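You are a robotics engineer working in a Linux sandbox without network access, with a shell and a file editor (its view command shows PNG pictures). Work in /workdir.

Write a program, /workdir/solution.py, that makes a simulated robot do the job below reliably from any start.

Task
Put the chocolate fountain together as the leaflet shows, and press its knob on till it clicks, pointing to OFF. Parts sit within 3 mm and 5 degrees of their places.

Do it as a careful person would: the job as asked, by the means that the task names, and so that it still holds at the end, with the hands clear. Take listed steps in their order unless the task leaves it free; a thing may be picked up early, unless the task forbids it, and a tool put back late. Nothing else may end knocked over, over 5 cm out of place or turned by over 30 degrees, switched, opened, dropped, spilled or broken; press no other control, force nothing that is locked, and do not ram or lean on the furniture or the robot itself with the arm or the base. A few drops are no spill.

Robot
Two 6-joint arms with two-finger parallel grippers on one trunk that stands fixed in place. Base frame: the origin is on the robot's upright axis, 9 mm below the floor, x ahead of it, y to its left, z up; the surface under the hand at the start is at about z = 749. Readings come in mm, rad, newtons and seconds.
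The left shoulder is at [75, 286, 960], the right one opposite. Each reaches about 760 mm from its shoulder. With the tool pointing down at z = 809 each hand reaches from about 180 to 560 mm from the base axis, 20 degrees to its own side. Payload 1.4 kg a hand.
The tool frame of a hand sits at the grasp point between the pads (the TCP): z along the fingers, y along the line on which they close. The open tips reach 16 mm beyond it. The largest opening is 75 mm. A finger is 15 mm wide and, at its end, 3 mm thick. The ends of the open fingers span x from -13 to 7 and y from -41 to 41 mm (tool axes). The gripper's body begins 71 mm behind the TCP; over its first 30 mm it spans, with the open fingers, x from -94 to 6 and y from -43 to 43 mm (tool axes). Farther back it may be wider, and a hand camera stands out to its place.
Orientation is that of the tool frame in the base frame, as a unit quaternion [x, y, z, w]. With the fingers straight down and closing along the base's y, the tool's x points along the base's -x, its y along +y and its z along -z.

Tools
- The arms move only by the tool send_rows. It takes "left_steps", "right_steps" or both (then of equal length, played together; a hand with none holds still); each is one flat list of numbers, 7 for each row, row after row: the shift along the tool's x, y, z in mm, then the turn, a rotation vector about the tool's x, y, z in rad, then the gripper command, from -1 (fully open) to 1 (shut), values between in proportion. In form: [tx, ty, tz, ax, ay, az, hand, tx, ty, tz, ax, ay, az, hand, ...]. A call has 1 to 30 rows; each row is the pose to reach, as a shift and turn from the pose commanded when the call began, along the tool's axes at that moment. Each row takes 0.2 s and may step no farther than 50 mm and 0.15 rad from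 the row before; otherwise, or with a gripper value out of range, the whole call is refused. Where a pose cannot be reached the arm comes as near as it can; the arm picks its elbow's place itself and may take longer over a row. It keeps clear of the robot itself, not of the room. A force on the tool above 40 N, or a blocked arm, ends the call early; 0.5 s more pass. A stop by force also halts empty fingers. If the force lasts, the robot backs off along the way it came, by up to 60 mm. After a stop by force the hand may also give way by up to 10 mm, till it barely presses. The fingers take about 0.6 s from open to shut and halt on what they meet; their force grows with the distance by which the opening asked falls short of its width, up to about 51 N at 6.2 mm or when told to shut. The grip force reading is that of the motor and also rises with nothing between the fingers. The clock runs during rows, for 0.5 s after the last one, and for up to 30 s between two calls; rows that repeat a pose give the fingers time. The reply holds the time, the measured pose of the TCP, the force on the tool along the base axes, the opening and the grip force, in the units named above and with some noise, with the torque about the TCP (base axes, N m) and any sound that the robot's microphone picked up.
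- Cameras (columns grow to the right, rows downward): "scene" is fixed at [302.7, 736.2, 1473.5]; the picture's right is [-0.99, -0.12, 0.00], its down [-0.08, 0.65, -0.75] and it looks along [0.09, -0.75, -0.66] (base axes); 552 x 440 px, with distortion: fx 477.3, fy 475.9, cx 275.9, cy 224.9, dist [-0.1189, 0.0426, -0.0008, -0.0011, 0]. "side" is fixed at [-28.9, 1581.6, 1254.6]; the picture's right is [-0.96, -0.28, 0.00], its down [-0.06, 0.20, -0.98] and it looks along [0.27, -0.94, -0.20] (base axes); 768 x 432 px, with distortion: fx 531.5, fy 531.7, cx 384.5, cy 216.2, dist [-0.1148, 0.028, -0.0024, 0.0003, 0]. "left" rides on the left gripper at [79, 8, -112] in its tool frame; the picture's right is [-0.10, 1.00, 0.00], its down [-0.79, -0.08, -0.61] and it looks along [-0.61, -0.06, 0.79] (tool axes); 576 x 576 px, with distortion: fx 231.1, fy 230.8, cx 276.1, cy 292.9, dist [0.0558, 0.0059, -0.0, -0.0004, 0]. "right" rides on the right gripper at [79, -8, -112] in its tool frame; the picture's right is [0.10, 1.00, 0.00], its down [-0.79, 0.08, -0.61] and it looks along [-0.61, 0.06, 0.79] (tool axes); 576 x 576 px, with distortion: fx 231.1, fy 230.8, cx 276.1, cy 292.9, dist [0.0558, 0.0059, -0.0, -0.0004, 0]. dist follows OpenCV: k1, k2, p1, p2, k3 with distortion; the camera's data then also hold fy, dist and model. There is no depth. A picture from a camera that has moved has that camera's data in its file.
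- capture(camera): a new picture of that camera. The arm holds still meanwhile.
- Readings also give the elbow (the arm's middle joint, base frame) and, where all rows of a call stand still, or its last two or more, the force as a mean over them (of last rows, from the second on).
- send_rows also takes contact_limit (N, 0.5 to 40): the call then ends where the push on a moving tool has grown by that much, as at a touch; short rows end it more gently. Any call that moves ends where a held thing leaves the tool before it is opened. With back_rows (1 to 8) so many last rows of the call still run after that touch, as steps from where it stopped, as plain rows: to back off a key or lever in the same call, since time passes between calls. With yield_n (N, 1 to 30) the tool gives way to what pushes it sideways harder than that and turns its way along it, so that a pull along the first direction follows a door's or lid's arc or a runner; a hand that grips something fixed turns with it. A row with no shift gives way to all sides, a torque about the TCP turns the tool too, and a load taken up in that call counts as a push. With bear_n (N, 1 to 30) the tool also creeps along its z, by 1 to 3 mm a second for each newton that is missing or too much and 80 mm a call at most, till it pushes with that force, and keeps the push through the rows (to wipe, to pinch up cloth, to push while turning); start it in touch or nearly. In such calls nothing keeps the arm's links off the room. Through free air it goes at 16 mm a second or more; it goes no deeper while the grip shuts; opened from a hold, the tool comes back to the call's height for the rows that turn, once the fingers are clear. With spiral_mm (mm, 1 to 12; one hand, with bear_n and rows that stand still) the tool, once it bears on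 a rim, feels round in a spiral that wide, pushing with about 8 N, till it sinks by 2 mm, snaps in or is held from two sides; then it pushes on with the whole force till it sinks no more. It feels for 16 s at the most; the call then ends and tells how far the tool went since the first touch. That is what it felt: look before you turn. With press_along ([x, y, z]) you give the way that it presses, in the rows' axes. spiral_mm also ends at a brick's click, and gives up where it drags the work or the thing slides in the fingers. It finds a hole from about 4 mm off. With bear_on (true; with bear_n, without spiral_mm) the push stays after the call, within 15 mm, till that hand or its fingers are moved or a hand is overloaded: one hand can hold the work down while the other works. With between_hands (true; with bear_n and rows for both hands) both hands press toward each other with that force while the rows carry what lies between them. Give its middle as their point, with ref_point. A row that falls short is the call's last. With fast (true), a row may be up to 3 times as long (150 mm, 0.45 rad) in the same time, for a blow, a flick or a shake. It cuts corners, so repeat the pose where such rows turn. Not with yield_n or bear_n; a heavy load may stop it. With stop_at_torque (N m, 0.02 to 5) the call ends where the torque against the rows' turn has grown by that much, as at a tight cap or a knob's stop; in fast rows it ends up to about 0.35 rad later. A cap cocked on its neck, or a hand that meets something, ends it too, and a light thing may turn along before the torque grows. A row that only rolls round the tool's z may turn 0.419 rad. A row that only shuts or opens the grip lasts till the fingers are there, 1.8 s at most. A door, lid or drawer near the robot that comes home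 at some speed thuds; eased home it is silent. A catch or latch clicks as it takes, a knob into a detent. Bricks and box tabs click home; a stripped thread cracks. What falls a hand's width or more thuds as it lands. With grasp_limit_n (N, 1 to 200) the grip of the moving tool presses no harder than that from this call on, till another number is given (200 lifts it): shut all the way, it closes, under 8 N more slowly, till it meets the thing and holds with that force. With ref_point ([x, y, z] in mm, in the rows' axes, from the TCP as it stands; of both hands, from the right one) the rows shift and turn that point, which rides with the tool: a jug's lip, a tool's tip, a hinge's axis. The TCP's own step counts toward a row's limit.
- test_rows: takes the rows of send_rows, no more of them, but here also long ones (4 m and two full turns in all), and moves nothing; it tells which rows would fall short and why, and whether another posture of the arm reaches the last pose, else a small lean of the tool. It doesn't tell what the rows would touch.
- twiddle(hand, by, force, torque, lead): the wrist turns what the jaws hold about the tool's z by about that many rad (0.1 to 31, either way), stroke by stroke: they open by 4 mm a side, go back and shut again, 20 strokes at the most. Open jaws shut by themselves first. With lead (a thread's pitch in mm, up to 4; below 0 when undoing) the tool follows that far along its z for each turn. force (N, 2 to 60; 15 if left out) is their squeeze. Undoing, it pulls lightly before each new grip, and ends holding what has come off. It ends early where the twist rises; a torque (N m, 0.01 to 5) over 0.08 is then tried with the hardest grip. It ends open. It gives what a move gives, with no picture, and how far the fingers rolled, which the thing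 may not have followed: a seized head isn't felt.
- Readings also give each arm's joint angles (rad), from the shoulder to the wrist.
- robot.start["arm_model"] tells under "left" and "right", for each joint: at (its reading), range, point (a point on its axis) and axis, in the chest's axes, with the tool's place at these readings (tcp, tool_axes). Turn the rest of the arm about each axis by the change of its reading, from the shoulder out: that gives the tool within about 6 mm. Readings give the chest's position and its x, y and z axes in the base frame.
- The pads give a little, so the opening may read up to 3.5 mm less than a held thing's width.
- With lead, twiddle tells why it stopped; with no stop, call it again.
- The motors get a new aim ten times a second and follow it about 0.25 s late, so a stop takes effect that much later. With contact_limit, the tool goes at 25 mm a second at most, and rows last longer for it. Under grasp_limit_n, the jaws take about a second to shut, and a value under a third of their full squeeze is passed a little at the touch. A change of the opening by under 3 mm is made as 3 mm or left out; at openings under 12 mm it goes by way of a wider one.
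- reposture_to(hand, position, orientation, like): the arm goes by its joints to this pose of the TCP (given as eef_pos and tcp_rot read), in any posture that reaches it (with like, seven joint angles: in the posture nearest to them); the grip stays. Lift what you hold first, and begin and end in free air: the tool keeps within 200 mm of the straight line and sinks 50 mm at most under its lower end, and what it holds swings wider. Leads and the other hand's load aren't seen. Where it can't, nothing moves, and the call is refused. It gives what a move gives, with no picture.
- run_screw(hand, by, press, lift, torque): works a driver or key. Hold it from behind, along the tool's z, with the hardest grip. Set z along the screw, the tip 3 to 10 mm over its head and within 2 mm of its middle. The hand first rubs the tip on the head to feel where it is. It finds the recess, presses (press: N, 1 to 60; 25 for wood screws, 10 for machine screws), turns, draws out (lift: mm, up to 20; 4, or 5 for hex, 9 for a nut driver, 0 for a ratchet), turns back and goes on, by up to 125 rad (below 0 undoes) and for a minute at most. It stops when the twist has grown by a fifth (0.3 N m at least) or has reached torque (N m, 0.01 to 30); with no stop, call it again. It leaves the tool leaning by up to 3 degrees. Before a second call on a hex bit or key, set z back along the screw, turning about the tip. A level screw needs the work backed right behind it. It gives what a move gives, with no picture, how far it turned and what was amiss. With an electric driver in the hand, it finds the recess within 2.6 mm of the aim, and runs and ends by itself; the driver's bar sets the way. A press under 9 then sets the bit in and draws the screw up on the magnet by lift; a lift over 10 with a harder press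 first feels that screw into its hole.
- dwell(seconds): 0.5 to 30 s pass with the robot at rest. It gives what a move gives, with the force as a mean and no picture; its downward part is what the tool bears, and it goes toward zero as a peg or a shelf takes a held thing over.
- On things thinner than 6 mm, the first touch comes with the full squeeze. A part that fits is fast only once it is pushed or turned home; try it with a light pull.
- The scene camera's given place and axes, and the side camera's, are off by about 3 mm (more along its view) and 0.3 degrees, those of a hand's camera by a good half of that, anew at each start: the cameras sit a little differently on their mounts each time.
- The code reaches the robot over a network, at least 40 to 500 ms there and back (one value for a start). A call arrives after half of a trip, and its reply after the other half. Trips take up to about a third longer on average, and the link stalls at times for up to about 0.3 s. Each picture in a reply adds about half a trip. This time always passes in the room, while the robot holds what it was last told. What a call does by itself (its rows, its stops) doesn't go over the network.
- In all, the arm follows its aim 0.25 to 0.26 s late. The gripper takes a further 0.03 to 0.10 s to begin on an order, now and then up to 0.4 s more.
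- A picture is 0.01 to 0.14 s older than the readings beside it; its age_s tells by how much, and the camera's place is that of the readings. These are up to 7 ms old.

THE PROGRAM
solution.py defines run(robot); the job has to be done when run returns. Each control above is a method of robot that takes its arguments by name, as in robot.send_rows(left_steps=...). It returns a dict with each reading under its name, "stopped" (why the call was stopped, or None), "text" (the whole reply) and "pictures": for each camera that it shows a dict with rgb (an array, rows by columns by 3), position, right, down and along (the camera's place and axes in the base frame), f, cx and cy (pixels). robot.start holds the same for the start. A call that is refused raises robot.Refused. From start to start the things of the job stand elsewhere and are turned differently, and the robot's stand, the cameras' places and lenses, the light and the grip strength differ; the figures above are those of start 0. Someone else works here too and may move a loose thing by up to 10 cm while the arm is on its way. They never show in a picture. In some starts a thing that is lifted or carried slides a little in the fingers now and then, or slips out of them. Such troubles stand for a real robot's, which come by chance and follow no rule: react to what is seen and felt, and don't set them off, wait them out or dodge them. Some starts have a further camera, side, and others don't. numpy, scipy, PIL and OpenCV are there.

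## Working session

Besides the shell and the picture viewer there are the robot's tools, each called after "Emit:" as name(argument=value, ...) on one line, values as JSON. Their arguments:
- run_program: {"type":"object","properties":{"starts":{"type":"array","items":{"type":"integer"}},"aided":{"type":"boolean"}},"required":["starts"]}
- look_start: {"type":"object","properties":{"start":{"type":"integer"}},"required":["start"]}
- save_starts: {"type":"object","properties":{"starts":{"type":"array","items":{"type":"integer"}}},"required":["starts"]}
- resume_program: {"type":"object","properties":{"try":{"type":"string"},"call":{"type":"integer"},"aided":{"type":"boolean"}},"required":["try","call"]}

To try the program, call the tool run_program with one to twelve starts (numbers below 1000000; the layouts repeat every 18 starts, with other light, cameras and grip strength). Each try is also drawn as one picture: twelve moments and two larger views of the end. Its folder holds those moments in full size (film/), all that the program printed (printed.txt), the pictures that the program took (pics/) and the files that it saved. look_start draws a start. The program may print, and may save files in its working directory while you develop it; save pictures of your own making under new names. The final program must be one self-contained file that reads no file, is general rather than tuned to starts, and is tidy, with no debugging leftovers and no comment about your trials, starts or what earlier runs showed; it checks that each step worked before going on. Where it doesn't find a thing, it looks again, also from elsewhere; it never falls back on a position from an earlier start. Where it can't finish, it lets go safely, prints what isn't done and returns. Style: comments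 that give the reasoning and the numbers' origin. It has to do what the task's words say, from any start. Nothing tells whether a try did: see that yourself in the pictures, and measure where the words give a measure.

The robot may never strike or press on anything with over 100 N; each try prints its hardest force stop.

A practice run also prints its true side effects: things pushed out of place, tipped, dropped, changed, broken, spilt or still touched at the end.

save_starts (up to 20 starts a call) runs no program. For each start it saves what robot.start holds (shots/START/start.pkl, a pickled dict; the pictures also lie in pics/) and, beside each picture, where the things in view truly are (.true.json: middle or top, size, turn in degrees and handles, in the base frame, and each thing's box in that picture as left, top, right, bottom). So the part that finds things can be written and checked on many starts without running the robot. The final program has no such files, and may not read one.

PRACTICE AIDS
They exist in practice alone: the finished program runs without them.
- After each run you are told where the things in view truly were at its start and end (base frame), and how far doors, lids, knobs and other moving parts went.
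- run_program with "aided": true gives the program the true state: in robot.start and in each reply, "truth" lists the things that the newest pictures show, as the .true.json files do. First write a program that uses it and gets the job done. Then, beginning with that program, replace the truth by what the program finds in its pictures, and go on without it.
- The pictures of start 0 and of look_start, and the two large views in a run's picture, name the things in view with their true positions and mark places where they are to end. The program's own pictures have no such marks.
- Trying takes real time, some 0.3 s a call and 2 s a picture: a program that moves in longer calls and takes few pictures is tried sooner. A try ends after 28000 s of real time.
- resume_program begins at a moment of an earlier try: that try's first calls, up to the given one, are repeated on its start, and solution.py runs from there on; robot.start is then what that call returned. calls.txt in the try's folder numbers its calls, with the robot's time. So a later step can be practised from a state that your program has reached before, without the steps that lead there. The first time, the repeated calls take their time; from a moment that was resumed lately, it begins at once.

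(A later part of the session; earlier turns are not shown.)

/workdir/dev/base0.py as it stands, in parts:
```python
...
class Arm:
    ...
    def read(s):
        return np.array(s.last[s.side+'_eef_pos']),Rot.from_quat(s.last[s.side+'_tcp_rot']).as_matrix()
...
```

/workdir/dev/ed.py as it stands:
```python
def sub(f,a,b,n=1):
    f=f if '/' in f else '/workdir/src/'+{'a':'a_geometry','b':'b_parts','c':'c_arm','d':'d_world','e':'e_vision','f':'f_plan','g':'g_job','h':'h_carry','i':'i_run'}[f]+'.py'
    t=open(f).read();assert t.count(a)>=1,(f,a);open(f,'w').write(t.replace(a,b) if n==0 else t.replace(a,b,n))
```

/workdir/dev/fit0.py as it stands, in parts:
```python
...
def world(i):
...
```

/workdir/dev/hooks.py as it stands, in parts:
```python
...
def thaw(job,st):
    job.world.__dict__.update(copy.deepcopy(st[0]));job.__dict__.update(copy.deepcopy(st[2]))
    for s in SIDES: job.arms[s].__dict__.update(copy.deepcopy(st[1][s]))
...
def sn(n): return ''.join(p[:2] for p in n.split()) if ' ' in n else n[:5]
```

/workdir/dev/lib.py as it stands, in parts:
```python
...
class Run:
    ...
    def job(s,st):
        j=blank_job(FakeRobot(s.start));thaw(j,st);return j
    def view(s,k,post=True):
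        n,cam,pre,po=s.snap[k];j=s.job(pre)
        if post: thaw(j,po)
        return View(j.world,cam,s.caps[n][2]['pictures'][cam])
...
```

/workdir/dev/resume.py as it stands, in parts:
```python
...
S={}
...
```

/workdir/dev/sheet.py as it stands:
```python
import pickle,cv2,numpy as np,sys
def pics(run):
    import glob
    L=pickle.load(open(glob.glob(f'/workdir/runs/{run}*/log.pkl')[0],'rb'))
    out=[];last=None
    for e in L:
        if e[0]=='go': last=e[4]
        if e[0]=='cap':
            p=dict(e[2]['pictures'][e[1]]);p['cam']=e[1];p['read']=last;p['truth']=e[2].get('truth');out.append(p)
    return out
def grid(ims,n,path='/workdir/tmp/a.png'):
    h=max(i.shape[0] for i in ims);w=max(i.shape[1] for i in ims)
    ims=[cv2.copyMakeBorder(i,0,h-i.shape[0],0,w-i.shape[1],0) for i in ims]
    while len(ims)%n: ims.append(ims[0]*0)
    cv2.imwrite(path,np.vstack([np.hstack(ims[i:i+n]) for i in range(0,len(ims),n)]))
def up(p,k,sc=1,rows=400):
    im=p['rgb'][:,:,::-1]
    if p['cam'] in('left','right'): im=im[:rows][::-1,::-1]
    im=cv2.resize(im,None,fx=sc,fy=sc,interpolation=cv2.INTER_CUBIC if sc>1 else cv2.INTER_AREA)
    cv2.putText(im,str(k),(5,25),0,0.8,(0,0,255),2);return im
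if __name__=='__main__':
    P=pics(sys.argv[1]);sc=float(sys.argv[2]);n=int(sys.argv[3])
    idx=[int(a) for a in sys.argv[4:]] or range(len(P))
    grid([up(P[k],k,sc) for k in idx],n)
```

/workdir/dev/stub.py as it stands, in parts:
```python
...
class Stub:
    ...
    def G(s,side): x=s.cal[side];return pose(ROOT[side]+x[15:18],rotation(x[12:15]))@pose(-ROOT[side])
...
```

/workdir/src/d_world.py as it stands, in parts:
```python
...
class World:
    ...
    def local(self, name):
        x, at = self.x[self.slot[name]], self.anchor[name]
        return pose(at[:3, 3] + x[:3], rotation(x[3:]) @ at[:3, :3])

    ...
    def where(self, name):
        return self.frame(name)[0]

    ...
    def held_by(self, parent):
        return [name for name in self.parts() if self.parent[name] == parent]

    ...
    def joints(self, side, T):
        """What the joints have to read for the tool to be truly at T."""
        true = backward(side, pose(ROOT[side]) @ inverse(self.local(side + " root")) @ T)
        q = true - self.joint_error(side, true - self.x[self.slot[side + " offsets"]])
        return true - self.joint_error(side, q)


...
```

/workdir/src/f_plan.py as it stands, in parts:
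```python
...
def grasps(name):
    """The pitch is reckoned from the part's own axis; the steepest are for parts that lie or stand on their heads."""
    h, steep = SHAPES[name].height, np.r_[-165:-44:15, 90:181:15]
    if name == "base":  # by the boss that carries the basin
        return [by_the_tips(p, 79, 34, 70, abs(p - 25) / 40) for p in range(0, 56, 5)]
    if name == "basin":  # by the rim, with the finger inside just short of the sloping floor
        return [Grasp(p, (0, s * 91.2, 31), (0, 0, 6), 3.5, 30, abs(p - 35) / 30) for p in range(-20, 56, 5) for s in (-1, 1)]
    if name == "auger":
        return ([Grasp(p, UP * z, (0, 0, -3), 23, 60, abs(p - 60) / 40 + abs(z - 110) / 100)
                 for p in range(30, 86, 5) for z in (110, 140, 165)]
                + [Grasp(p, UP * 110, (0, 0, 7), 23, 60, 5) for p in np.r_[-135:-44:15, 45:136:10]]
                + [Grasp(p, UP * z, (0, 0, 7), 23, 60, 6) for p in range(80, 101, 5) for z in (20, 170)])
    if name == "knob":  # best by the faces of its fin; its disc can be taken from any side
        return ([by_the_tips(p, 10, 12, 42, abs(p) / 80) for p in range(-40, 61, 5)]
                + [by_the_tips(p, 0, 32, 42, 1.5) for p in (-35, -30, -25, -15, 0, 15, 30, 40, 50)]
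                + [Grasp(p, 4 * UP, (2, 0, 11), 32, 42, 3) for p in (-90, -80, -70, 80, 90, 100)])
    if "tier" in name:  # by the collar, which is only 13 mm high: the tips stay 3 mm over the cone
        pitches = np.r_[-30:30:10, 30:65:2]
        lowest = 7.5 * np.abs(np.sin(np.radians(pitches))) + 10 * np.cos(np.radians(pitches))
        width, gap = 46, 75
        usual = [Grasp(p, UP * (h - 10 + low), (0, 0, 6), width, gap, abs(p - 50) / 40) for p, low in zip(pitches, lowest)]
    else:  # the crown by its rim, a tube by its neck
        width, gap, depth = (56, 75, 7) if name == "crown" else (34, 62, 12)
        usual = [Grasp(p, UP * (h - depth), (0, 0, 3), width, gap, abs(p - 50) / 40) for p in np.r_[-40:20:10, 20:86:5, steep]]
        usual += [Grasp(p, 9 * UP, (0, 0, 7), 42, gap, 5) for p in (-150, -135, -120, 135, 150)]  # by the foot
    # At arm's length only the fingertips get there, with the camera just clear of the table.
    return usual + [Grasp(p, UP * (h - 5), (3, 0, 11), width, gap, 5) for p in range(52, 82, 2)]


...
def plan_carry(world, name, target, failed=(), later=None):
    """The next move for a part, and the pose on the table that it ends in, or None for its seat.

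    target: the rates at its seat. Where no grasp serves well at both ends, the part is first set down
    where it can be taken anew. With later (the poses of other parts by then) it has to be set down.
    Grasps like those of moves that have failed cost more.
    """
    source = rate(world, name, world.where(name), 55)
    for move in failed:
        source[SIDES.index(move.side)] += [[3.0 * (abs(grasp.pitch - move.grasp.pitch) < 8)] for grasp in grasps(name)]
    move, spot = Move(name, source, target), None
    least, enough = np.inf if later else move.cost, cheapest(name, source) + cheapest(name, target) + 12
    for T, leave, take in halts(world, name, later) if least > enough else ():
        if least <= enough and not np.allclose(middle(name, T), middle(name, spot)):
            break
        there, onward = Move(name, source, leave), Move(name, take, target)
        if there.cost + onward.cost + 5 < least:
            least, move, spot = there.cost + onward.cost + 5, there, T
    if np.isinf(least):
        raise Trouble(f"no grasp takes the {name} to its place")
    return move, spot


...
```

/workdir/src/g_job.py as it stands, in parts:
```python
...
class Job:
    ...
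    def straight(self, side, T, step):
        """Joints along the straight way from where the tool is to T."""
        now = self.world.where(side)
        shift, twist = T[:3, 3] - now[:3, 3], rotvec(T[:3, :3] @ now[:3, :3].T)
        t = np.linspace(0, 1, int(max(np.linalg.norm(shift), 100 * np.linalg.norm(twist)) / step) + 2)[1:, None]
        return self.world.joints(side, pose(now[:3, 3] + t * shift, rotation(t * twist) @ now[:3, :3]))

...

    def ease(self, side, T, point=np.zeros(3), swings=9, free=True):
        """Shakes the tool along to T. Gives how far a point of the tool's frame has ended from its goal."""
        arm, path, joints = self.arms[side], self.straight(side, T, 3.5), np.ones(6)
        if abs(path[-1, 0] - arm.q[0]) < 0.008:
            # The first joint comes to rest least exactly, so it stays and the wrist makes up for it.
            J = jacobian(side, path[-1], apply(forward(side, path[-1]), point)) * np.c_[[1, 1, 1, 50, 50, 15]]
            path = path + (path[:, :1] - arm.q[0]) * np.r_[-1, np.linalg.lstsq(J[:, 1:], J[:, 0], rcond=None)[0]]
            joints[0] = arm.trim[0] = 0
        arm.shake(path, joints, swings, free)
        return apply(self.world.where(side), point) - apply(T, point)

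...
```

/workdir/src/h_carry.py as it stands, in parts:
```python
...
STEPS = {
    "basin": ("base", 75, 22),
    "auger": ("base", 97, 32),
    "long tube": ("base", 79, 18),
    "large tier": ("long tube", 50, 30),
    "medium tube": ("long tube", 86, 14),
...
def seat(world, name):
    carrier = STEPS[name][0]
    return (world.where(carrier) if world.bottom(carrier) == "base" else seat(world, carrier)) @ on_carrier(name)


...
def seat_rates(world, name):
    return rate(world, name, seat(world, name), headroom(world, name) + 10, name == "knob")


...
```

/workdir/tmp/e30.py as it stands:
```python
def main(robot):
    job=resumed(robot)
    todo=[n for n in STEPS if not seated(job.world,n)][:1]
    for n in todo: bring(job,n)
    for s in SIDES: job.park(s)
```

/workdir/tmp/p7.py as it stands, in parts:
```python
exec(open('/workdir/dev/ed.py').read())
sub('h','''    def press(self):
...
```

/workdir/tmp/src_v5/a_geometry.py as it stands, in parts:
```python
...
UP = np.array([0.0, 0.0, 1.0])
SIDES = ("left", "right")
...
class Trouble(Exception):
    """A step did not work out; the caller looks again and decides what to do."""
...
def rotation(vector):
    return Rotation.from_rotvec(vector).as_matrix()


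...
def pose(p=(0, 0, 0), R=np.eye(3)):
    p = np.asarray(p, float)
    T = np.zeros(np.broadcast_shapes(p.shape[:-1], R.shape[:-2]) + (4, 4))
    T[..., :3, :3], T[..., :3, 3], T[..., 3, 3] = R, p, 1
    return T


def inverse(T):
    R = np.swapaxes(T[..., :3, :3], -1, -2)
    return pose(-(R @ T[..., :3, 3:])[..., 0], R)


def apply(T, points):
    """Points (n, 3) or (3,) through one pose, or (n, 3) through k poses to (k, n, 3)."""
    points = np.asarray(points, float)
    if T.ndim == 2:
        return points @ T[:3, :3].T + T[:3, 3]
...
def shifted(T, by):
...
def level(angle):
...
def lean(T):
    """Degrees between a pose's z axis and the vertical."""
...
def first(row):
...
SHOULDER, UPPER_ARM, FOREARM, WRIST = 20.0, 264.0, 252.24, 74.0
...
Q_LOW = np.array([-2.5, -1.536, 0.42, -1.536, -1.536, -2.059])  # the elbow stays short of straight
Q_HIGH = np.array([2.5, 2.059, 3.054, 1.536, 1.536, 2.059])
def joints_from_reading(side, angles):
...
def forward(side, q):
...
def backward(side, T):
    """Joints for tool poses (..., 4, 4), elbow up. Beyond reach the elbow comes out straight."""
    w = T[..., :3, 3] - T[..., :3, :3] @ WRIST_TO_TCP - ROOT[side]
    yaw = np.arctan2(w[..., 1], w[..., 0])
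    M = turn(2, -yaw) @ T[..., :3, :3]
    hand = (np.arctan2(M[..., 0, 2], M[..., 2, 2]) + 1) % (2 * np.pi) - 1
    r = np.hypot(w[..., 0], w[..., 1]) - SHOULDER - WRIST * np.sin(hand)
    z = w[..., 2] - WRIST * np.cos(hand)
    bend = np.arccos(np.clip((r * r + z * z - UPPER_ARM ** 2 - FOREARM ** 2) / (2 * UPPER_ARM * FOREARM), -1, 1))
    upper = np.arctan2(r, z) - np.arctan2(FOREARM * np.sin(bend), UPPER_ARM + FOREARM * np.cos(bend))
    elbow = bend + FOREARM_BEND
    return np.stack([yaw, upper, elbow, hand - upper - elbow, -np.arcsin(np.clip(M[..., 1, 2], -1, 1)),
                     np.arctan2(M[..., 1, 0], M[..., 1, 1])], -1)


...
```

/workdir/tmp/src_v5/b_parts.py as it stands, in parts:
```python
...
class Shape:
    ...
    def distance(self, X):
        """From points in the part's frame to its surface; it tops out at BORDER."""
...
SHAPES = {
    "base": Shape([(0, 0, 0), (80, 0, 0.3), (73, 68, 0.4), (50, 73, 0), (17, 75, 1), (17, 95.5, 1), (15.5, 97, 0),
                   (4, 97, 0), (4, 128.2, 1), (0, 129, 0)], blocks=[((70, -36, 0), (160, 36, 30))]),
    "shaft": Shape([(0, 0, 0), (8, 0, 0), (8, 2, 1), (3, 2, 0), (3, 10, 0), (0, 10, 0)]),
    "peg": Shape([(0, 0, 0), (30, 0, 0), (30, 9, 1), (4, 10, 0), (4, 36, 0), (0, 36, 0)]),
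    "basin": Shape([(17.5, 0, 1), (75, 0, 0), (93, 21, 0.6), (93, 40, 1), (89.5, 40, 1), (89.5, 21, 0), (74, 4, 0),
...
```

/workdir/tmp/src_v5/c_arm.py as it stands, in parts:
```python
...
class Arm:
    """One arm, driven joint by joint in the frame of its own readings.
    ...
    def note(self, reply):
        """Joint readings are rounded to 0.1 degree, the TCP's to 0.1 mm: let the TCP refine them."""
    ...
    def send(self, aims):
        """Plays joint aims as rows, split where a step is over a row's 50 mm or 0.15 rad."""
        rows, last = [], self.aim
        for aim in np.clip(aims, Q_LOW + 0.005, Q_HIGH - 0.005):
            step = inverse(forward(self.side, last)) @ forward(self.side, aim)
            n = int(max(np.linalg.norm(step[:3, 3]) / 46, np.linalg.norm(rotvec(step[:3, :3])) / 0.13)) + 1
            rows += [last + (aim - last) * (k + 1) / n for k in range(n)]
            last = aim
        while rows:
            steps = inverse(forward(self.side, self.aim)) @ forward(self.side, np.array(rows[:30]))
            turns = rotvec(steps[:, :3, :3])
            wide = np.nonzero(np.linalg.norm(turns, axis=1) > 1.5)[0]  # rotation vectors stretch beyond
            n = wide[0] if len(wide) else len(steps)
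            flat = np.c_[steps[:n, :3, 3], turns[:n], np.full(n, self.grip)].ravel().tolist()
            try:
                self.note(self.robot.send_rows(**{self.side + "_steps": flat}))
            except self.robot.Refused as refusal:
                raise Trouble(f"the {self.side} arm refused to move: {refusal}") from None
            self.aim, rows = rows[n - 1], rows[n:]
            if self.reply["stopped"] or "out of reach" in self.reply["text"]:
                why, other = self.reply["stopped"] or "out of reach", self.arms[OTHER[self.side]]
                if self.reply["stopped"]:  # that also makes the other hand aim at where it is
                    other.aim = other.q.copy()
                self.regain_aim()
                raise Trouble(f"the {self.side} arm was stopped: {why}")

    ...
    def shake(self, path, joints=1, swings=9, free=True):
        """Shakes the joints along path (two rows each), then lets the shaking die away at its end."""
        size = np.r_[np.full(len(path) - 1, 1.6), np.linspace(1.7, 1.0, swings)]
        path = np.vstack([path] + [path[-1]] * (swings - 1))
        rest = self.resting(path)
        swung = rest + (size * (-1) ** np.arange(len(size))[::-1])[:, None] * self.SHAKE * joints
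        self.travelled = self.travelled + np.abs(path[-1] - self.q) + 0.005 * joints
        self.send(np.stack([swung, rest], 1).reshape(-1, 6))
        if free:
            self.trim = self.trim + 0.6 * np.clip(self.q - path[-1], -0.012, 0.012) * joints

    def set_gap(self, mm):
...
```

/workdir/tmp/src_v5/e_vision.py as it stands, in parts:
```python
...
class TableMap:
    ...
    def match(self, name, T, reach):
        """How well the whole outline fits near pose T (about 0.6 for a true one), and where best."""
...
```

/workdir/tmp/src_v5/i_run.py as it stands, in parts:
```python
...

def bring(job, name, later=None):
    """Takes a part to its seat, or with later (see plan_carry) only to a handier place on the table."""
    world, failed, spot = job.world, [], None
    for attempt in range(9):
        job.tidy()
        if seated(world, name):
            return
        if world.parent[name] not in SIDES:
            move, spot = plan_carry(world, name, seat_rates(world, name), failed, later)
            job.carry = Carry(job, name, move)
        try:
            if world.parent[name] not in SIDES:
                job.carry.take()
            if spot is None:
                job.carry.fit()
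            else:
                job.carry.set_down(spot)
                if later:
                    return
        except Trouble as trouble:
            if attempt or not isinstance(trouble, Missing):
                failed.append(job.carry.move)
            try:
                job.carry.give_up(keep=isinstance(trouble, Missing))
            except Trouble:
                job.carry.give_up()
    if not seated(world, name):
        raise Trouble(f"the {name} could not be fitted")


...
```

```bash
cd /workdir; dev/lg 032_start63 465 540 170 | sed 's/trim \[[^]]*\]//'; for d in runs/028_* runs/029_start5[57]; do echo -n "$(basename $d) "; sed -n '/FIT knob/,$p' $d/printed.txt | grep -oE "PRESS|RUB|FIT knob [a-z]+ p[-0-9]+ y[-0-9]+ w[0-9]+" | tr '\n' ' '; echo; done
```

```text
 465 gap 0 -> 30.8
 467 1271s look#19 left base:73/36 knob:80/82
 467 1271s FIT knob left p-25 y-120 w32 c10 cpu 49
 473 1292s look#20 left base:57/25 basin:89/67 lati:96/21 knob:72/88
 474 1292s look#21 right base:47/130 basin:68/140 lati:64/82 meti:78/50 knob:55/23
 476 1302s ease left [-2.3 1.8 -6.7] rel [0.9 -2.8 9.3] lean 0.9 yaw 0.3  F [9.5 0.1 -0.7]
 477 1302s look#22 left base:57/28 basin:63/49 knob:66/88
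 478 1302s look#23 right base:42/123 basin:61/139 lati:65/82 meti:74/50 knob:38/34
 479 1308s ease left [-3.8 1.1 -7.7] rel [2.5 -3.1 8.2] lean 1.2 yaw 0.1  F [10.9 -0.1 -1.2]
 480 1313s ease left [2.7 0.5 5.1] rel [-2.4 1.1 21.1] lean 0.6 yaw -0.0  F [8 0.1 -0.4]
 481 1318s ease left [2.4 0.9 5.6] rel [-2.5 0.6 21.6] lean 0.8 yaw -0.4  F [-7.1 -0.1 -0.2]
 482 1322s ease left [-0.8 0.5 -5.6] rel [0.4 -0.8 10.4] lean 0.5 yaw -0.6  F [10.5 -1.4 -2 ]
 483 1325s ease left [-0.1 -0.1 -1.4] rel [0.1 -0 11.6] lean 0.4 yaw -0.6  F [9.6 -0.8 -0.5]
 484 1325s look#24 left base:47/26 basin:68/53 knob:70/84
 485 1325s look#25 right base:45/122 basin:66/139 lati:68/82 meti:70/50 knob:37/35
 486 1330s ease left [2.8 -0.2 8.5] rel [-2.1 1.7 21.5] lean 1.2 yaw 1.0  F [-7.9 1.2 0.2]
 487 1336s ease left [-1.7 -0.5 -2.4] rel [1.7 -0.6 10.6] lean 0.5 yaw 0.6  F [9.7 -0.4 -0.8]
 488 1340s ease left [-6.1 3.2 -0.1] rel [3.2 -6.1 12.9] lean 2.1 yaw 0.3  F [-4.7 1.3 3.4]
 489 1344s ease left [-5.3 1.8 -3.3] rel [3.4 -4.5 9.7] lean 1.6 yaw 0.5  F [8.5 0.9 3.4]
 489 1344s PRESS knob left p-25 y-120 w32 c10 cpu 53
 490 1347s ease left [-6.7 2.1 1.3] rel [4.3 -5.5 8.3] lean 5.2 yaw 0.3  F [-2 1.8 12.2]
 491 1350s ease left [0.3 0.6 5.5] rel [-0.6 -0.3 12.5] lean 0.8 yaw 0.1  F [-8.1 1 5.5]
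 491 1350s RUB knob left p-25 y-120 w32 c10 cpu 53
 495 1368s ease left [-2.3 1.6 0.4] rel [1.5 -2.4 7.4] lean 5.2 yaw 0.3  F [-1.4 1.7 12.9]
 495 1368s RUB knob left p-25 y-120 w32 c10 cpu 53
 499 1385s ease left [-3 2.7 2.2] rel [0.2 -1.7 9.2] lean 3.8 yaw 1.4  F [-4.9 3.5 11.6]
 499 1385s RUB knob left p-25 y-120 w32 c10 cpu 53
 503 1402s ease left [-3.7 3.4 2.9] rel [0.3 -1.4 9.8] lean 4.0 yaw 1.3  F [-4.7 3 12.1]
 503 1402s RUB knob left p-25 y-120 w32 c10 cpu 53
 507 1420s ease left [-2.9 3.8 3.7] rel [-0.9 -0.1 10.7] lean 3.4 yaw 1.3  F [-1.2 3.7 13.4]
 508 1421s ease left [-1.9 0.3 -0.3] rel [0.5 -1.4 10.4] lean 5.3 yaw 1.7  F [2.1 1.4 10.8]
 509 1423s ease left [0.7 0.6 2.1] rel [-1.7 -0.2 12.8] lean 5.4 yaw 1.7  F [-1.2 1.3 12.4]
 510 1425s ease left [-0.4 -0.3 1.7] rel [-0.4 -0.1 12.4] lean 5.7 yaw 1.8  F [-2 2.2 15.6]
 511 1426s ease left [-1.3 -0.6 0.9] rel [0.5 -0.3 11.6] lean 5.7 yaw 1.6  F [-3.6 0.4 16.8]
 513 1434s ease left [-5.3 1.1 -1.5] rel [3.8 -3.9 11.4] lean 1.6 yaw 0.3  F [-4.1 -0.2 3 ]
 514 1434s look#26 left base:27/26 basin:38/55 knob:68/82 | knob[4 1 6]
 515 1434s look#27 right base:42/123 basin:65/139 lati:64/82 meti:70/50 knob:8/30 | knob[4 1 6]
 516 1440s ease left [3.7 1.5 -1.9] rel [-3.8 0.8 9.6] lean 1.3 yaw 0.6  F [-2.9 -0.8 0 ]
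 517 1444s ease left [4.3 1.2 -0.6] rel [-4.2 1.5 10.9] lean 1.3 yaw 0.4  F [4.9 -0.2 0 ]
 518 1449s ease left [2.8 2 -4.3] rel [-3.4 -0.1 7.2] lean 1.1 yaw 0.7  F [-7.6 0.5 -0.8]
 519 1454s ease left [5.8 2.8 4.3] rel [-6.3 1 15.7] lean 1.3 yaw 0.3  F [2.2 0 0.8]
 519 1454s PRESS knob left p-25 y-120 w32 c10 cpu 54
 520 1457s ease left [4.3 0.6 0.6] rel [-3.9 2 7.6] lean 1.2 yaw 0.1  F [6.8 -0.4 1.9]
 521 1460s ease left [2.6 0.3 -1.6] rel [-2.3 1.2 5.4] lean 2.7 yaw -0.2  F [7.3 0.5 5.7]
 521 1460s RUB knob left p-25 y-120 w32 c10 cpu 54
 525 1476s ease left [4.4 1.9 -0.8] rel [-2.8 -0 6.2] lean 1.6 yaw 0.1  F [-11.6 -0.1 1.5]
 525 1476s RUB knob left p-25 y-120 w32 c10 cpu 54
 528 1492s ease left [4.9 2.3 -3 ] rel [-1.2 -0.1 4 ] lean 1.3 yaw 0.3  F [-0.5 0.7 2.2]
 529 1494s ease left [1 1 -0.1] rel [-2.6 -0.3 3.9] lean 1.6 yaw 0.4  F [-1.4 -0.2 5.3]
 530 1495s ease left [0.9 0.4 -0.3] rel [-2.1 0.1 3.7] lean 1.6 yaw 0.1  F [3.1 0.2 8.2]
 531 1496s ease left [1 -0.3 -1 ] rel [-1.8 0.8 3 ] lean 1.6 yaw 0.4  F [7.1 -0.4 9.7]
 532 1498s ease left [0.1 -0.7 -0.9] rel [-0.9 0.6 3 ] lean 1.8 yaw 0.6  F [-3.8 0.6 10.6]
 [call 533 send_rows ['heard: snap'] None ]
 533 1499s ease left [0.3 -1.3 -1.4] rel [-0.6 1.1 2.6] lean 1.6 yaw 1.1  F [7.7 -1.7 12.9]
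 536 gap 42 -> 42.4
 538 1506s look#28 left base:76/35 basin:68/62 knob:60/77
 539 1506s look#29 right base:44/123 basin:62/139 lati:64/82 meti:74/50 knob:54/42
END 543 1521.5 cpu 54.779932637
028_start144 FIT knob right p-15 y135 w32 PRESS FIT knob right p-15 y135 w32 PRESS 
028_start145 FIT knob right p-25 y142 w32 PRESS RUB 
028_start147 FIT knob left p-15 y-135 w32 PRESS 
028_start150 FIT knob right p50 y30 w32 PRESS RUB 
028_start151 FIT knob right p-25 y128 w32 PRESS RUB RUB 
028_start152 FIT knob left p-25 y-142 w32 PRESS 
028_start155 FIT knob right p-25 y142 w32 PRESS 
028_start158 FIT knob right p-30 y105 w32 PRESS 
028_start159 FIT knob right p-25 y112 w32 PRESS RUB 
028_start161 FIT knob right p-15 y135 w32 PRESS 
029_start55 FIT knob right p-25 y135 w32 PRESS 
029_start57 FIT knob left p-15 y-128 w32 PRESS 
```

```bash
cd /workdir; cat dev/call.py; cat dev/aims.py | head -30; python3 dev/call.py 032_start63 475 490 | cut -c1-220
```

```text
exec(open('/workdir/dev/lib.py').read())
R=Run(sys.argv[1])
for e in R.log:
    if e[0]=='go' and int(sys.argv[2])<=e[3]<=int(sys.argv[3]):
        s=e[2].get('hand') or ('left' if 'left_steps' in e[2] else 'right');o=e[4]
        print(e[3],e[1][:6],s[0],len(e[2].get(s+'_steps',[]))//7,o['clock'],o[s+'_eef_pos'],o[s+'_finger_gap'],o[s+'_finger_force'],o[s+'_wrist_force'],o[s+'_moment'],o.get('heard') or '',(o['stopped'] or '')[:20])
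    if e[0]=='cap' and int(sys.argv[2])<=e[3]<=int(sys.argv[3]) and len(sys.argv)>4:
        print(e[3],'cap',[(t['centre'],t['yaw'],t['tilt']) for t in e[2].get('truth',()) if TN.get(t['name'])==sys.argv[4].replace('_',' ')])
exec(open('/workdir/dev/lib.py').read())
def calls(r):
    R=Run(r);A={s:Arm(FakeRobot(R.start),s) for s in SIDES};T={s:forward(s,A[s].q) for s in SIDES};out=[]
    for e in R.log:
        if e[0]!='go': continue
        if e[1]=='reposture_to': T[e[2]['hand']]=pose(e[2]['position'],Rotation.from_quat(e[2]['orientation']).as_matrix());continue
        s='left' if 'left_steps' in e[2] else 'right';rows=np.reshape(e[2][s+'_steps'],(-1,7));P=T[s]@pose(rows[:,:3],rotation(rows[:,3:6]));T[s]=P[-1]
        q0=A[s].q;A[s].note(e[4]);st=R.state[max(k for k in R.state if k<e[3])]
        out.append(dict(run=r,n=e[3],side=s,aims=backward(s,P),q0=q0,q=A[s].q,held=st[4][0] if rows[-1,6]==1 and st[4] else None,tag=st[3],text=e[4]['text'],F=A[s].force))
    return out
if __name__=='__main__':
    C=sum([calls(os.path.basename(d)) for a in sys.argv[1:] for d in sorted(glob.glob(f'/workdir/runs/{a}'))],[]);pickle.dump(C,open('/workdir/tmp/calls.pkl','wb'));print(len(C))
475 send_r l 30 1299.2 [595.6, 136.4, 797.7] 30.8 52.2 [8.8, 0.6, -0.9] [-0.05, 0.05, -0.03]  
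476 send_r l 12 1302.1 [596.7, 135.8, 798.6] 30.8 51.8 [9.5, 0.1, -0.7] [-0.03, 0.03, -0.02]  
479 send_r l 22 1308.2 [594.8, 131.9, 798.6] 30.4 52.3 [10.9, -0.1, -1.2] [0.0, 0.03, 0.0]  
480 send_r l 22 1313.2 [600.7, 131.4, 811.6] 30.4 51.5 [8.0, 0.1, -0.4] [-0.02, 0.07, -0.04]  
481 send_r l 20 1317.8 [600.5, 131.9, 812.1] 30.4 52.0 [-7.1, -0.1, -0.2] [0.03, -0.01, -0.01]  
482 send_r l 20 1322.3 [597.6, 131.4, 800.7] 30.4 51.7 [10.5, -1.4, -2.0] [-0.01, 0.04, -0.04]  
483 send_r l 10 1325.0 [598.2, 130.9, 801.9] 30.4 51.7 [9.6, -0.8, -0.5] [0.03, 0.03, -0.04]  
486 send_r l 20 1330.5 [601.4, 131.9, 812.0] 30.4 52.1 [-7.9, 1.2, 0.2] [-0.04, -0.06, -0.02]  
487 send_r l 22 1335.5 [597.3, 131.9, 800.8] 30.4 51.8 [9.7, -0.4, -0.8] [0.04, 0.08, -0.04]  
488 send_r l 19 1339.9 [593.0, 135.9, 802.8] 30.4 51.8 [-4.7, 1.3, 3.4] [-0.04, -0.08, 0.02]  
489 send_r l 20 1344.5 [593.9, 134.3, 799.7] 30.4 52.3 [8.5, 0.9, 3.4] [0.02, 0.04, -0.01]  
490 send_r l 9 1347.1 [592.4, 135.9, 797.5] 30.4 51.9 [-2.0, 1.8, 12.2] [-0.03, -0.19, 0.03]  
```

```bash
cd /workdir; cat > dev/aims2.py <<'E'
exec(open('/workdir/dev/lib.py').read())
def calls(r):
    R=Run(r);snaps={s[0]:s[2] for s in R.snap};T={};out=[];A={s:Arm.__new__(Arm) for s in SIDES};Q={}
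    for s in SIDES: A[s].side=s;A[s].clicks=0
    for e in R.log:
        if e[0]=='cap' and e[3] in snaps:
            for s in SIDES: T[s]=forward(s,snaps[e[3]][1][s]['aim']);Q[s]=snaps[e[3]][1][s]['q']
        if e[0]!='go' or not T: continue
        if e[1]=='reposture_to': T[e[2]['hand']]=pose(e[2]['position'],Rotation.from_quat(e[2]['orientation']).as_matrix());continue
        if e[1]!='send_rows': continue
        s='left' if 'left_steps' in e[2] else 'right';rows=np.reshape(e[2][s+'_steps'],(-1,7));P=T[s]@pose(rows[:,:3],rotation(rows[:,3:6]));T[s]=P[-1]
        A[s].note(e[4]);st=R.state[max(k for k in R.state if k<e[3])]
        out.append(dict(run=r,n=e[3],side=s,aims=backward(s,P),q0=Q[s],q=A[s].q,held=st[4][0] if rows[-1,6]==1 and st[4] else None,tag=st[3],text=e[4]['text'],F=A[s].force,clock=e[4]['clock']));Q[s]=A[s].q
    return out
if __name__=='__main__' and len(sys.argv)>3:
    for c in calls(sys.argv[1]):
        if int(sys.argv[2])<=c['n']<=int(sys.argv[3]): print(c['n'],len(c['aims']),np.round(c['q'],2).tolist(),'q-aim',(1000*(c['q']-c['aims'][-1])).round(),'last',(1000*(c['aims'][-2]-c['aims'][-1])).round(),'prev',(1000*(c['aims'][max(-4,-len(c['aims']))]-c['aims'][-1])).round(),'slow' if 'joints allow' in c['text'] else '')
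E
python3 dev/aims2.py 032_start63 475 490;python3 dev/aims2.py 032_start63 516 519; python3 dev/aims2.py 032_start63 462 464
```

```text
475 30 [-0.1, 1.29, 0.63, 1.13, 0.42, -1.74] q-aim [ 4. 12.  5.  7. -0. -0.] last [  8.  34. -24.  29. -20. -17.] prev [ -8. -35.  26. -31.  21.  18.] slow
476 12 [-0.1, 1.29, 0.63, 1.13, 0.43, -1.74] q-aim [ 3.  9.  9. -1.  1. -2.] last [  5.  22. -16.  19. -13. -11.] prev [ -5. -24.  17. -21.  14.  12.] slow
479 22 [-0.11, 1.31, 0.59, 1.16, 0.42, -1.73] q-aim [ 3. 17. 11.  4. -2. -2.] last [  5.  22. -16.  19. -13. -11.] prev [ -5. -24.  17. -21.  14.  12.] slow
480 22 [-0.11, 1.3, 0.56, 1.17, 0.42, -1.73] q-aim [ 1. 10. -7. 11. -4. -2.] last [ -0.  22. -16.  19. -13. -11.] prev [  0. -24.  17. -21.  14.  12.] slow
481 20 [-0.11, 1.3, 0.57, 1.17, 0.42, -1.72] q-aim [ 1. -1.  4.  5. -6.  2.] last [ -0.  22. -16.  19. -13. -11.] prev [  0. -24.  17. -21.  14.  12.] slow
482 20 [-0.11, 1.33, 0.54, 1.18, 0.43, -1.72] q-aim [-0. 18. -4.  6. -7. -0.] last [  0.  22. -16.  19. -13. -11.] prev [  0. -24.  17. -21.  14.  12.] slow
483 10 [-0.11, 1.32, 0.56, 1.16, 0.43, -1.72] q-aim [-0.  9.  9. -3. -6. -0.] last [ -0.  22. -16.  19. -13. -11.] prev [ -0. -26.  19. -22.  15.  13.] slow
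486 20 [-0.11, 1.34, 0.48, 1.22, 0.42, -1.69] q-aim [  1.   8. -25.  13.  -2.  -3.] last [  0.  22. -16.  19. -13. -11.] prev [  0. -24.  17. -21.  14.  12.] slow
487 22 [-0.11, 1.38, 0.44, 1.24, 0.44, -1.68] q-aim [  3.  21. -17.  13.  10.  -1.] last [  0.  22. -16.  19. -13. -11.] prev [  0. -24.  17. -21.  14.  12.] slow
488 19 [-0.1, 1.42, 0.36, 1.32, 0.45, -1.67] q-aim [ 10.   8. -65.  29.  22.   3.] last [ -0.  22.  -0.  19. -13. -11.] prev [  0. -24.  -0. -21.  14.  12.] slow
489 20 [-0.1, 1.4, 0.42, 1.27, 0.45, -1.67] q-aim [  6. -19.  -2.  -9.  26.  -1.] last [  5.  22.   0.  19. -13. -11.] prev [ -5. -24.   0. -21.  14.  12.] slow
490 9 [-0.08, 1.45, 0.36, 1.3, 0.52, -1.65] q-aim [ 19. -75. -64. -63.  80. -13.] last [ -0.  22.   0.  19. -13. -11.] prev [ -0. -30.  -0. -26.  18.  15.] slow
516 20 [-0.1, 1.38, 0.47, 1.2, 0.44, -1.68] q-aim [  1.  14. -15.   3.   8.  -0.] last [ -0.  22. -16.  19. -13. -11.] prev [ -0. -24.  17. -21.  14.  12.] slow
517 20 [-0.1, 1.4, 0.42, 1.23, 0.44, -1.67] q-aim [ -0.  22. -38.  18.   5.  -0.] last [ -0.  22. -16.  19. -13. -11.] prev [ -0. -24.  17. -21.  14.  12.] slow
518 20 [-0.1, 1.38, 0.49, 1.19, 0.45, -1.68] q-aim [  2.   3.  17. -15.  10.  -3.] last [ -0.  22. -16.  19. -13. -11.] prev [  0. -24.  17. -21.  14.  12.] slow
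519 20 [-0.1, 1.41, 0.38, 1.26, 0.45, -1.67] q-aim [  3.  16. -47.  25.   5.  -2.] last [ -0.  22.   0.  19. -13. -11.] prev [ -0. -24.  14. -21.  14.  12.] slow
462 8 [-0.46, 0.54, 2.25, 0.24, -0.42, 1.82] q-aim [-2.  3. -5. -4.  1.  4.] last [  5.  20. -14. -17.   0.  10.] prev [  5.  20. -14. -17.   0.  10.] slow
464 28 [-0.43, 0.6, 2.25, 0.17, -0.42, 1.84] q-aim [ 0.  3. -2.  3.  2.  2.] last [  5.  22. -16.  19. -13. -11.] prev [ -5. -24.  17. -21.  14.  12.] slow
```

```bash
cd /workdir; cat > tmp/a7.py <<'E'
exec(open('/workdir/dev/lib.py').read())
import re
rows=[]
for d in sorted(glob.glob('/workdir/runs/02[589]_*')):
    log=pickle.load(open(d+'/log.pkl','rb'));G={e[3]:e[4] for e in log if e[0]=='go'};del log
    tag=None;el={}
    for l in open(d+'/printed.txt'):
        m=re.match(r' *(\d+) +\d+s (TAKE|FIT|PRESS|SET_DOWN|GIVE_UP|DRAG) ([a-z ]+) (left|right)',l)
        if m: tag=m[2];name=m[3]
        if 'gap 0' in l: tag='LIFT'
        m=re.match(r' *(\d+) +\d+s +ease (left|right) \[([^]]*)\]',l)
        if m and int(m[1]) in G:
            q=joints_from_reading(m[2],G[int(m[1])][m[2]+'_joint angles']);e=np.array(m[3].split(),float)
            if tag=='TAKE' or (tag=='FIT' and name=='knob'): rows.append((q[2],*e))
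            if tag in('TAKE','FIT'): el.setdefault(tag[0]+sn(name),[]).append(q[2])
    print(d[-12:],int(d.split('start')[1])%18,' '.join(f'{k}:{min(v):.2f}' for k,v in el.items() if min(v)<0.95))
rows=np.array(rows)
for a,b in zip([0,.5,.6,.7,.8,.9,1,1.2,1.5,2],[.5,.6,.7,.8,.9,1,1.2,1.5,2,3]):
    r=rows[(rows[:,0]>=a)&(rows[:,0]<b)];print(a,len(r),np.sqrt((r[:,1:]**2).mean(0)) if len(r) else '')
E
python3 tmp/a7.py
```

```text
/025_start38 2 Fknob:0.61
/025_start40 4 Fshtu:0.83 Fknob:0.86
/025_start41 5 Tsmti:0.84
/025_start43 7 Tknob:0.78 Tbasin:0.92 Tauger:0.90
/025_start45 9 Tbasin:0.95 Fmetu:0.94 Fmeti:0.82 Tcrown:0.86 Fcrown:0.95 Fknob:0.35
/025_start46 10 Tshtu:0.94 Tbasin:0.87
/025_start48 12 Tmetu:0.79 Fmetu:0.76 Tshtu:0.71 Fshtu:0.71
/025_start49 13 Flotu:0.78 Fknob:0.59
/025_start52 16 Fknob:0.51
028_start144 0 Tshtu:0.71 Tknob:0.90
028_start145 1 
028_start147 3 Fmetu:0.82 Tcrown:0.75 Tknob:0.83
028_start150 6 
028_start151 7 Tknob:0.59
028_start152 8 Fsmti:0.76
028_start155 11 
028_start158 14 Tlati:0.90 Tcrown:0.91
028_start159 15 Flotu:0.88 Tshtu:0.95 Tsmti:0.83
028_start161 17 Tauger:0.89 Flati:0.85 Fmeti:0.82 Fcrown:0.62 Fknob:0.78
/029_start54 0 
/029_start55 1 Flati:0.92
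/029_start57 3 Fmeti:0.89 Tcrown:0.75 Tknob:0.92
/029_start58 4 
/029_start60 6 
/029_start61 7 Tmetu:0.80
/029_start62 8 
/029_start63 9 Fmeti:0.92 Tcrown:0.90
0 15 [4.7 2.3 6.8]
0.5 9 [1.9 1.9 4.5]
0.6 60 [1.8 1.5 4.6]
0.7 153 [1.8 1.7 5.8]
0.8 68 [2.  2.  5.5]
0.9 32 [1.3 1.4 4. ]
1 67 [1.3 1.7 4.2]
1.2 123 [1.2 1.8 2.2]
1.5 148 [2.1 1.5 2.4]
2 203 [0.9 0.9 1. ]
```

```bash
cd /workdir; dev/lg 032_start63 476 490 170 | grep -o "^ *[0-9]* .*trim \[[^]]*\]" | sed 's/rel.*trim//'; cat > tmp/a8.py <<'E'
exec(open('/workdir/dev/lib.py').read())
R=Run('032_start63');np.set_printoptions(precision=3)
for k in (19,21,23,24,25,27):
    w=R.view(k).world;T=shifted(seat(w,'knob'),13*UP)@inverse(w.local('knob'));print(k,w.joints('left',T),T[:3,3],T[:3,2],w.local('knob')[:3,2],w.local('knob')[:3,3],seat(w,'knob')[:3,3])
E
python3 tmp/a8.py
```

```text
 476 1302s ease left [-2.3 1.8 -6.7]  [2 6 4 -1 1 -1]
 479 1308s ease left [-3.8 1.1 -7.7]  [2 13 8 1 -0 -2]
 480 1313s ease left [2.7 0.5 5.1]  [0 11 0 6 -2 -2]
 481 1318s ease left [2.4 0.9 5.6]  [0 4 1 4 -3 0]
 482 1322s ease left [-0.8 0.5 -5.6]  [0 11 -3 4 -5 -0]
 483 1325s ease left [-0.1 -0.1 -1.4]  [0 11 -3 4 -5 -0]
 486 1330s ease left [2.8 -0.2 8.5]  [0 9 -10 8 -3 -2]
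 487 1336s ease left [-1.7 -0.5 -2.4]  [0 16 -15 10 5 -1]
 488 1340s ease left [-6.1 3.2 -0.1]  [0 12 -8 18 12 1]
 489 1344s ease left [-5.3 1.8 -3.3]  [4 4 -1 10 19 -0]
 490 1347s ease left [-6.7 2.1 1.3]  [0 4 -1 10 19 -0]
19 [-0.104  1.278  0.652  1.109  0.447 -1.732] [596.481 139.032 802.945] [ 0.031 -0.436 -0.899] [ 0.438 -0.006 -0.899] [-1.854  0.098 18.797] [596.864 132.485 772.232]
21 [-0.106  1.285  0.63   1.121  0.424 -1.738] [596.43  138.952 801.582] [ 0.029 -0.415 -0.91 ] [ 0.416 -0.006 -0.909] [-0.933  0.151 17.511] [596.737 132.53  772.267]
23 [-0.113  1.302  0.59   1.149  0.421 -1.732] [596.493 138.685 801.47 ] [ 0.023 -0.411 -0.911] [ 0.413 -0.002 -0.911] [-1.049  0.038 17.341] [596.801 132.506 772.236]
24 [-0.106  1.425  0.346  1.295  0.435 -1.67 ] [596.863 139.373 801.562] [ 0.    -0.421 -0.907] [ 0.422 -0.001 -0.907] [-0.647  0.051 17.701] [596.811 132.501 772.236]
25 [-0.106  1.426  0.342  1.297  0.434 -1.67 ] [596.916 139.359 801.511] [ 0.    -0.421 -0.907] [ 0.422 -0.001 -0.907] [-0.638  0.051 17.694] [596.863 132.485 772.193]
27 [-0.098  1.401  0.417  1.251  0.463 -1.664] [596.77  139.84  801.176] [ 0.003 -0.451 -0.893] [ 0.451 -0.003 -0.892] [-0.642 -0.079 17.607] [596.897 132.474 772.172]
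```

```bash
cd /workdir; cat > tmp/ed1.py <<'E'
exec(open('/workdir/dev/ed.py').read())
sub('a','''    """Joints for tool poses (..., 4, 4), elbow up. Beyond reach the elbow comes out straight."""''','''    """Joints for tool poses (..., 4, 4), elbow up. Beyond reach the elbow comes out just under its limit."""''')
sub('a','''(2 * UPPER_ARM * FOREARM), -1, 1))''','''(2 * UPPER_ARM * FOREARM), -1, 0.984))''')
sub('c','''np.clip(aims, Q_LOW + 0.005, Q_HIGH - 0.005):''','''np.clip(aims, Q_LOW + 0.005 - [0, 0, 0.1, 0, 0, 0], Q_HIGH - 0.005):  # the elbow's limit is no stop''')
sub('c','''            self.trim = self.trim + 0.6 * np.clip(self.q - path[-1], -0.012, 0.012) * joints
''','''            hang = (self.q - path[-1]) * joints
            self.trim = self.trim + 0.6 * hang / max(np.abs(hang).max() / 0.012, 1)
''')
sub('g','''    def ease(self, side, T, point''','''    def within_reach(self, side, T, pivot):
        """A nearly straight arm is unsteady, so the tool is tipped outward by up to 2.5 degrees to keep it bent."""
        outward = -np.radians(np.linspace(0, 2.5, 26))[:, None] * level(self.arms[side].q[0] + np.pi / 2)
        options = pose(pivot, rotation(outward)) @ shifted(T, -pivot)
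        return options[np.minimum(self.world.joints(side, options)[:, 2], 0.72).argmax()]

    def ease(self, side, T, point''')
sub('g','''        arm, path, joints = self.arms[side], self.straight(side, T, 3.5), np.ones(6)
''','''        arm, joints = self.arms[side], np.ones(6)
        path = self.straight(side, self.within_reach(side, T, apply(T, point)), 3.5)
''')
sub('f',''', 23, 60, ''',''', 23, 48, ''',0)
sub('i','''            move, spot = plan_carry(world, name, seat_rates(world, name), failed, later)
            job.carry''','''            move, spot = plan_carry(world, name, seat_rates(world, name), failed, later)
            if move is None and not later and neighbours(world, name):
                bring(job, neighbours(world, name)[0], {name: world.where(name)})
                continue
            if move is None:
                raise Trouble(f"no grasp takes the {name} to its place")
            job.carry''')
sub('i','''def bring(job''','''def neighbours(world, name):
    """The loose parts that leave less than a hand's room beside a part, the nearest first."""
    skin = apply(world.where(name), SHAPES[name].skin)
    gaps = [(SHAPES[other].distance(apply(inverse(world.where(other)), skin)).min(), other)
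            for other in world.held_by("table") if other in STEPS and other != name]
    return [other for gap, other in sorted(gaps) if gap < 60]


def bring(job''')
sub('f','''    if np.isinf(least):
        raise Trouble(f"no grasp takes the {name} to its place")
    return move, spot
''','''    return (move, spot) if np.isfinite(least) else (None, None)
''')
sub('f','''    """The next move for a part, and the pose on the table that it ends in, or None for its seat.
''','''    """The next move for a part, if there is one, and the pose on the table that it ends in, or None for its seat.
''')
E
python3 tmp/ed1.py; cat > tmp/a8.py <<'E'
exec(open('/workdir/dev/lib.py').read())
R=Run('032_start63');np.set_printoptions(precision=3)
for k in (19,24):
    j=R.job(R.snap[k][2]);thaw(j,R.snap[k][3]);w=j.world;S=shifted(seat(w,'knob'),13*UP);T=S@inverse(w.local('knob'));U=j.within_reach('left',T,S[:3,3]);print(k,w.joints('left',T),w.joints('left',U),lean(U@w.local('knob')))
E
python3 tmp/a8.py;python3 dev/resume.py tmp/e30.py 029_start62:75 032_start63:457; head -3 runs/032_start63/calls.txt; tail -1 runs/032_start63/calls.txt
```

```text
19 [-0.104  1.278  0.652  1.109  0.447 -1.732] [-0.102  1.245  0.726  1.05   0.453 -1.731] 1.0567084477441002
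24 [-0.106  1.4    0.396  1.269  0.435 -1.67 ] [-0.106  1.288  0.627  1.107  0.435 -1.67 ] 2.3587599559087744
515261
1 5.2 s send_rows
2 7.0 s send_rows
3 7.1 s capture
543 1521.5 s send_rows
```

```bash
cd /workdir; cat > tmp/ed1.py <<'E'
exec(open('/workdir/dev/ed.py').read())
sub('g','''        """A nearly straight arm is unsteady, so the tool is tipped outward by up to 2.5 degrees to keep it bent."""
        outward = -np.radians(np.linspace(0, 2.5, 26))[:, None] * level(self.arms[side].q[0] + np.pi / 2)
        options = pose(pivot, rotation(outward)) @ shifted(T, -pivot)
        return options[np.minimum(self.world.joints(side, options)[:, 2], 0.72).argmax()]
''','''        """A nearly straight arm is unsteady, so the tool is tipped outward by up to 2.5 degrees
        where that bends the elbow by three times as much."""
        tips = np.radians(np.linspace(0, 2.5, 26))
        options = pose(pivot, rotation(np.outer(tips, level(self.arms[side].q[0] - np.pi / 2)))) @ shifted(T, -pivot)
        return options[(np.minimum(self.world.joints(side, options)[:, 2], 0.72) - 3 * tips).argmax()]
''')
E
python3 tmp/ed1.py; python3 tmp/a8.py;python3 dev/resume.py tmp/e30.py 029_start62:75 032_start63:457
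```

```text
19 [-0.104  1.278  0.652  1.109  0.447 -1.732] [-0.103  1.247  0.72   1.055  0.453 -1.731] 0.9567301780720581
24 [-0.106  1.4    0.396  1.269  0.435 -1.67 ] [-0.106  1.288  0.627  1.107  0.435 -1.67 ] 2.3587599559087744
515309
```

Emit:
resume_program(try="029_start62", call=75, aided=true)

```text
start 62: the program ran to its end; ended at 944 s after 204 calls; force stops 0; side effects: none; picture: runs/033_start62/film.png
truly, at the start (base frame, mm): fountain base middle [452.0, -126.0, 798.0], turned -106.0 degrees; fountain basin middle [461.0, 135.0, 753.0], turned -102.0 degrees; long column tube middle [589.0, 53.0, 783.0], turned -92.0 degrees; large fountain tier middle [276.0, -327.0, 751.0], turned -100.0 degrees; medium column tube middle [256.0, -174.0, 771.0], turned -2.0 degrees; medium fountain tier middle [470.0, -451.0, 749.0], turned -42.0 degrees; short column tube middle [281.0, -53.0, 763.0], turned 31.0 degrees; small fountain tier middle [632.0, 179.0, 747.0], turned -105.0 degrees; fountain crown middle [582.0, -304.0, 751.0], turned 2.0 degrees; fountain auger middle [471.0, -286.0, 839.0], turned -77.0 degrees; fountain knob middle [307.0, 101.0, 745.0], turned 66.0 degrees; drying peg middle [471.0, -286.0, 751.0], turned -77.0 degrees
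truly, at the end (base frame, mm): fountain base middle [452.0, -126.0, 798.0], turned -106.0 degrees; fountain basin middle [491.0, -136.0, 828.0], turned -123.0 degrees; long column tube middle [589.0, 53.0, 783.0], turned -92.0 degrees; large fountain tier middle [276.0, -327.0, 751.0], turned -100.0 degrees; medium column tube middle [256.0, -174.0, 771.0], turned -2.0 degrees; medium fountain tier middle [470.0, -451.0, 749.0], turned -42.0 degrees; short column tube middle [281.0, -53.0, 763.0], turned 31.0 degrees; small fountain tier middle [632.0, 179.0, 747.0], turned -105.0 degrees; fountain crown middle [592.0, -295.0, 751.0], turned -24.0 degrees; fountain auger middle [490.0, -136.0, 926.0], turned -101.0 degrees; fountain knob middle [307.0, 101.0, 745.0], turned 66.0 degrees
```

Emit:
resume_program(try="032_start63", call=457, aided=true)

```text
start 63: the program ran to its end; ended at 1378 s after 50 calls; force stops 0; side effects: none; picture: runs/034_start63/film.png
truly, at the start (base frame, mm): fountain base middle [539.0, 88.0, 802.0], turned 103.0 degrees; fountain basin middle [306.0, 259.0, 758.0], turned -75.0 degrees; long column tube middle [557.0, 248.0, 788.0], turned -59.0 degrees; large fountain tier middle [380.0, -231.0, 756.0], turned -10.0 degrees; medium column tube middle [377.0, 36.0, 776.0], turned -22.0 degrees; medium fountain tier middle [669.0, -220.0, 754.0], turned 46.0 degrees; short column tube middle [368.0, -77.0, 768.0], turned -171.0 degrees; small fountain tier middle [551.0, 371.0, 752.0], turned -152.0 degrees; fountain crown middle [552.0, -67.0, 756.0], turned 106.0 degrees; fountain auger middle [694.0, -66.0, 844.0], turned -73.0 degrees; fountain knob middle [307.0, 44.0, 750.0], turned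 158.0 degrees; green lead middle [497.0, -426.0, 741.0]
truly, at the end (base frame, mm): fountain base middle [530.0, 81.0, 802.0], turned 125.0 degrees; fountain basin middle [497.0, 59.0, 833.0], turned -109.0 degrees; long column tube middle [497.0, 58.0, 867.0], turned -85.0 degrees; large fountain tier middle [497.0, 58.0, 885.0], turned 58.0 degrees; medium column tube middle [498.0, 58.0, 941.0], turned -149.0 degrees; medium fountain tier middle [498.0, 59.0, 949.0], turned 78.0 degrees; short column tube middle [498.0, 58.0, 995.0], turned -142.0 degrees; small fountain tier middle [498.0, 57.0, 997.0], turned 173.0 degrees; fountain crown middle [497.0, 57.0, 1029.0], turned 49.0 degrees; fountain knob middle [599.0, 129.0, 783.0], turned 124.0 degrees
truly, parts that move: date tag printer roll cover turns from 0 (shut) to 100 (open) degrees: 7.6 at the start, 7.6 to 7.6 on the way, 7.6 at the end
```

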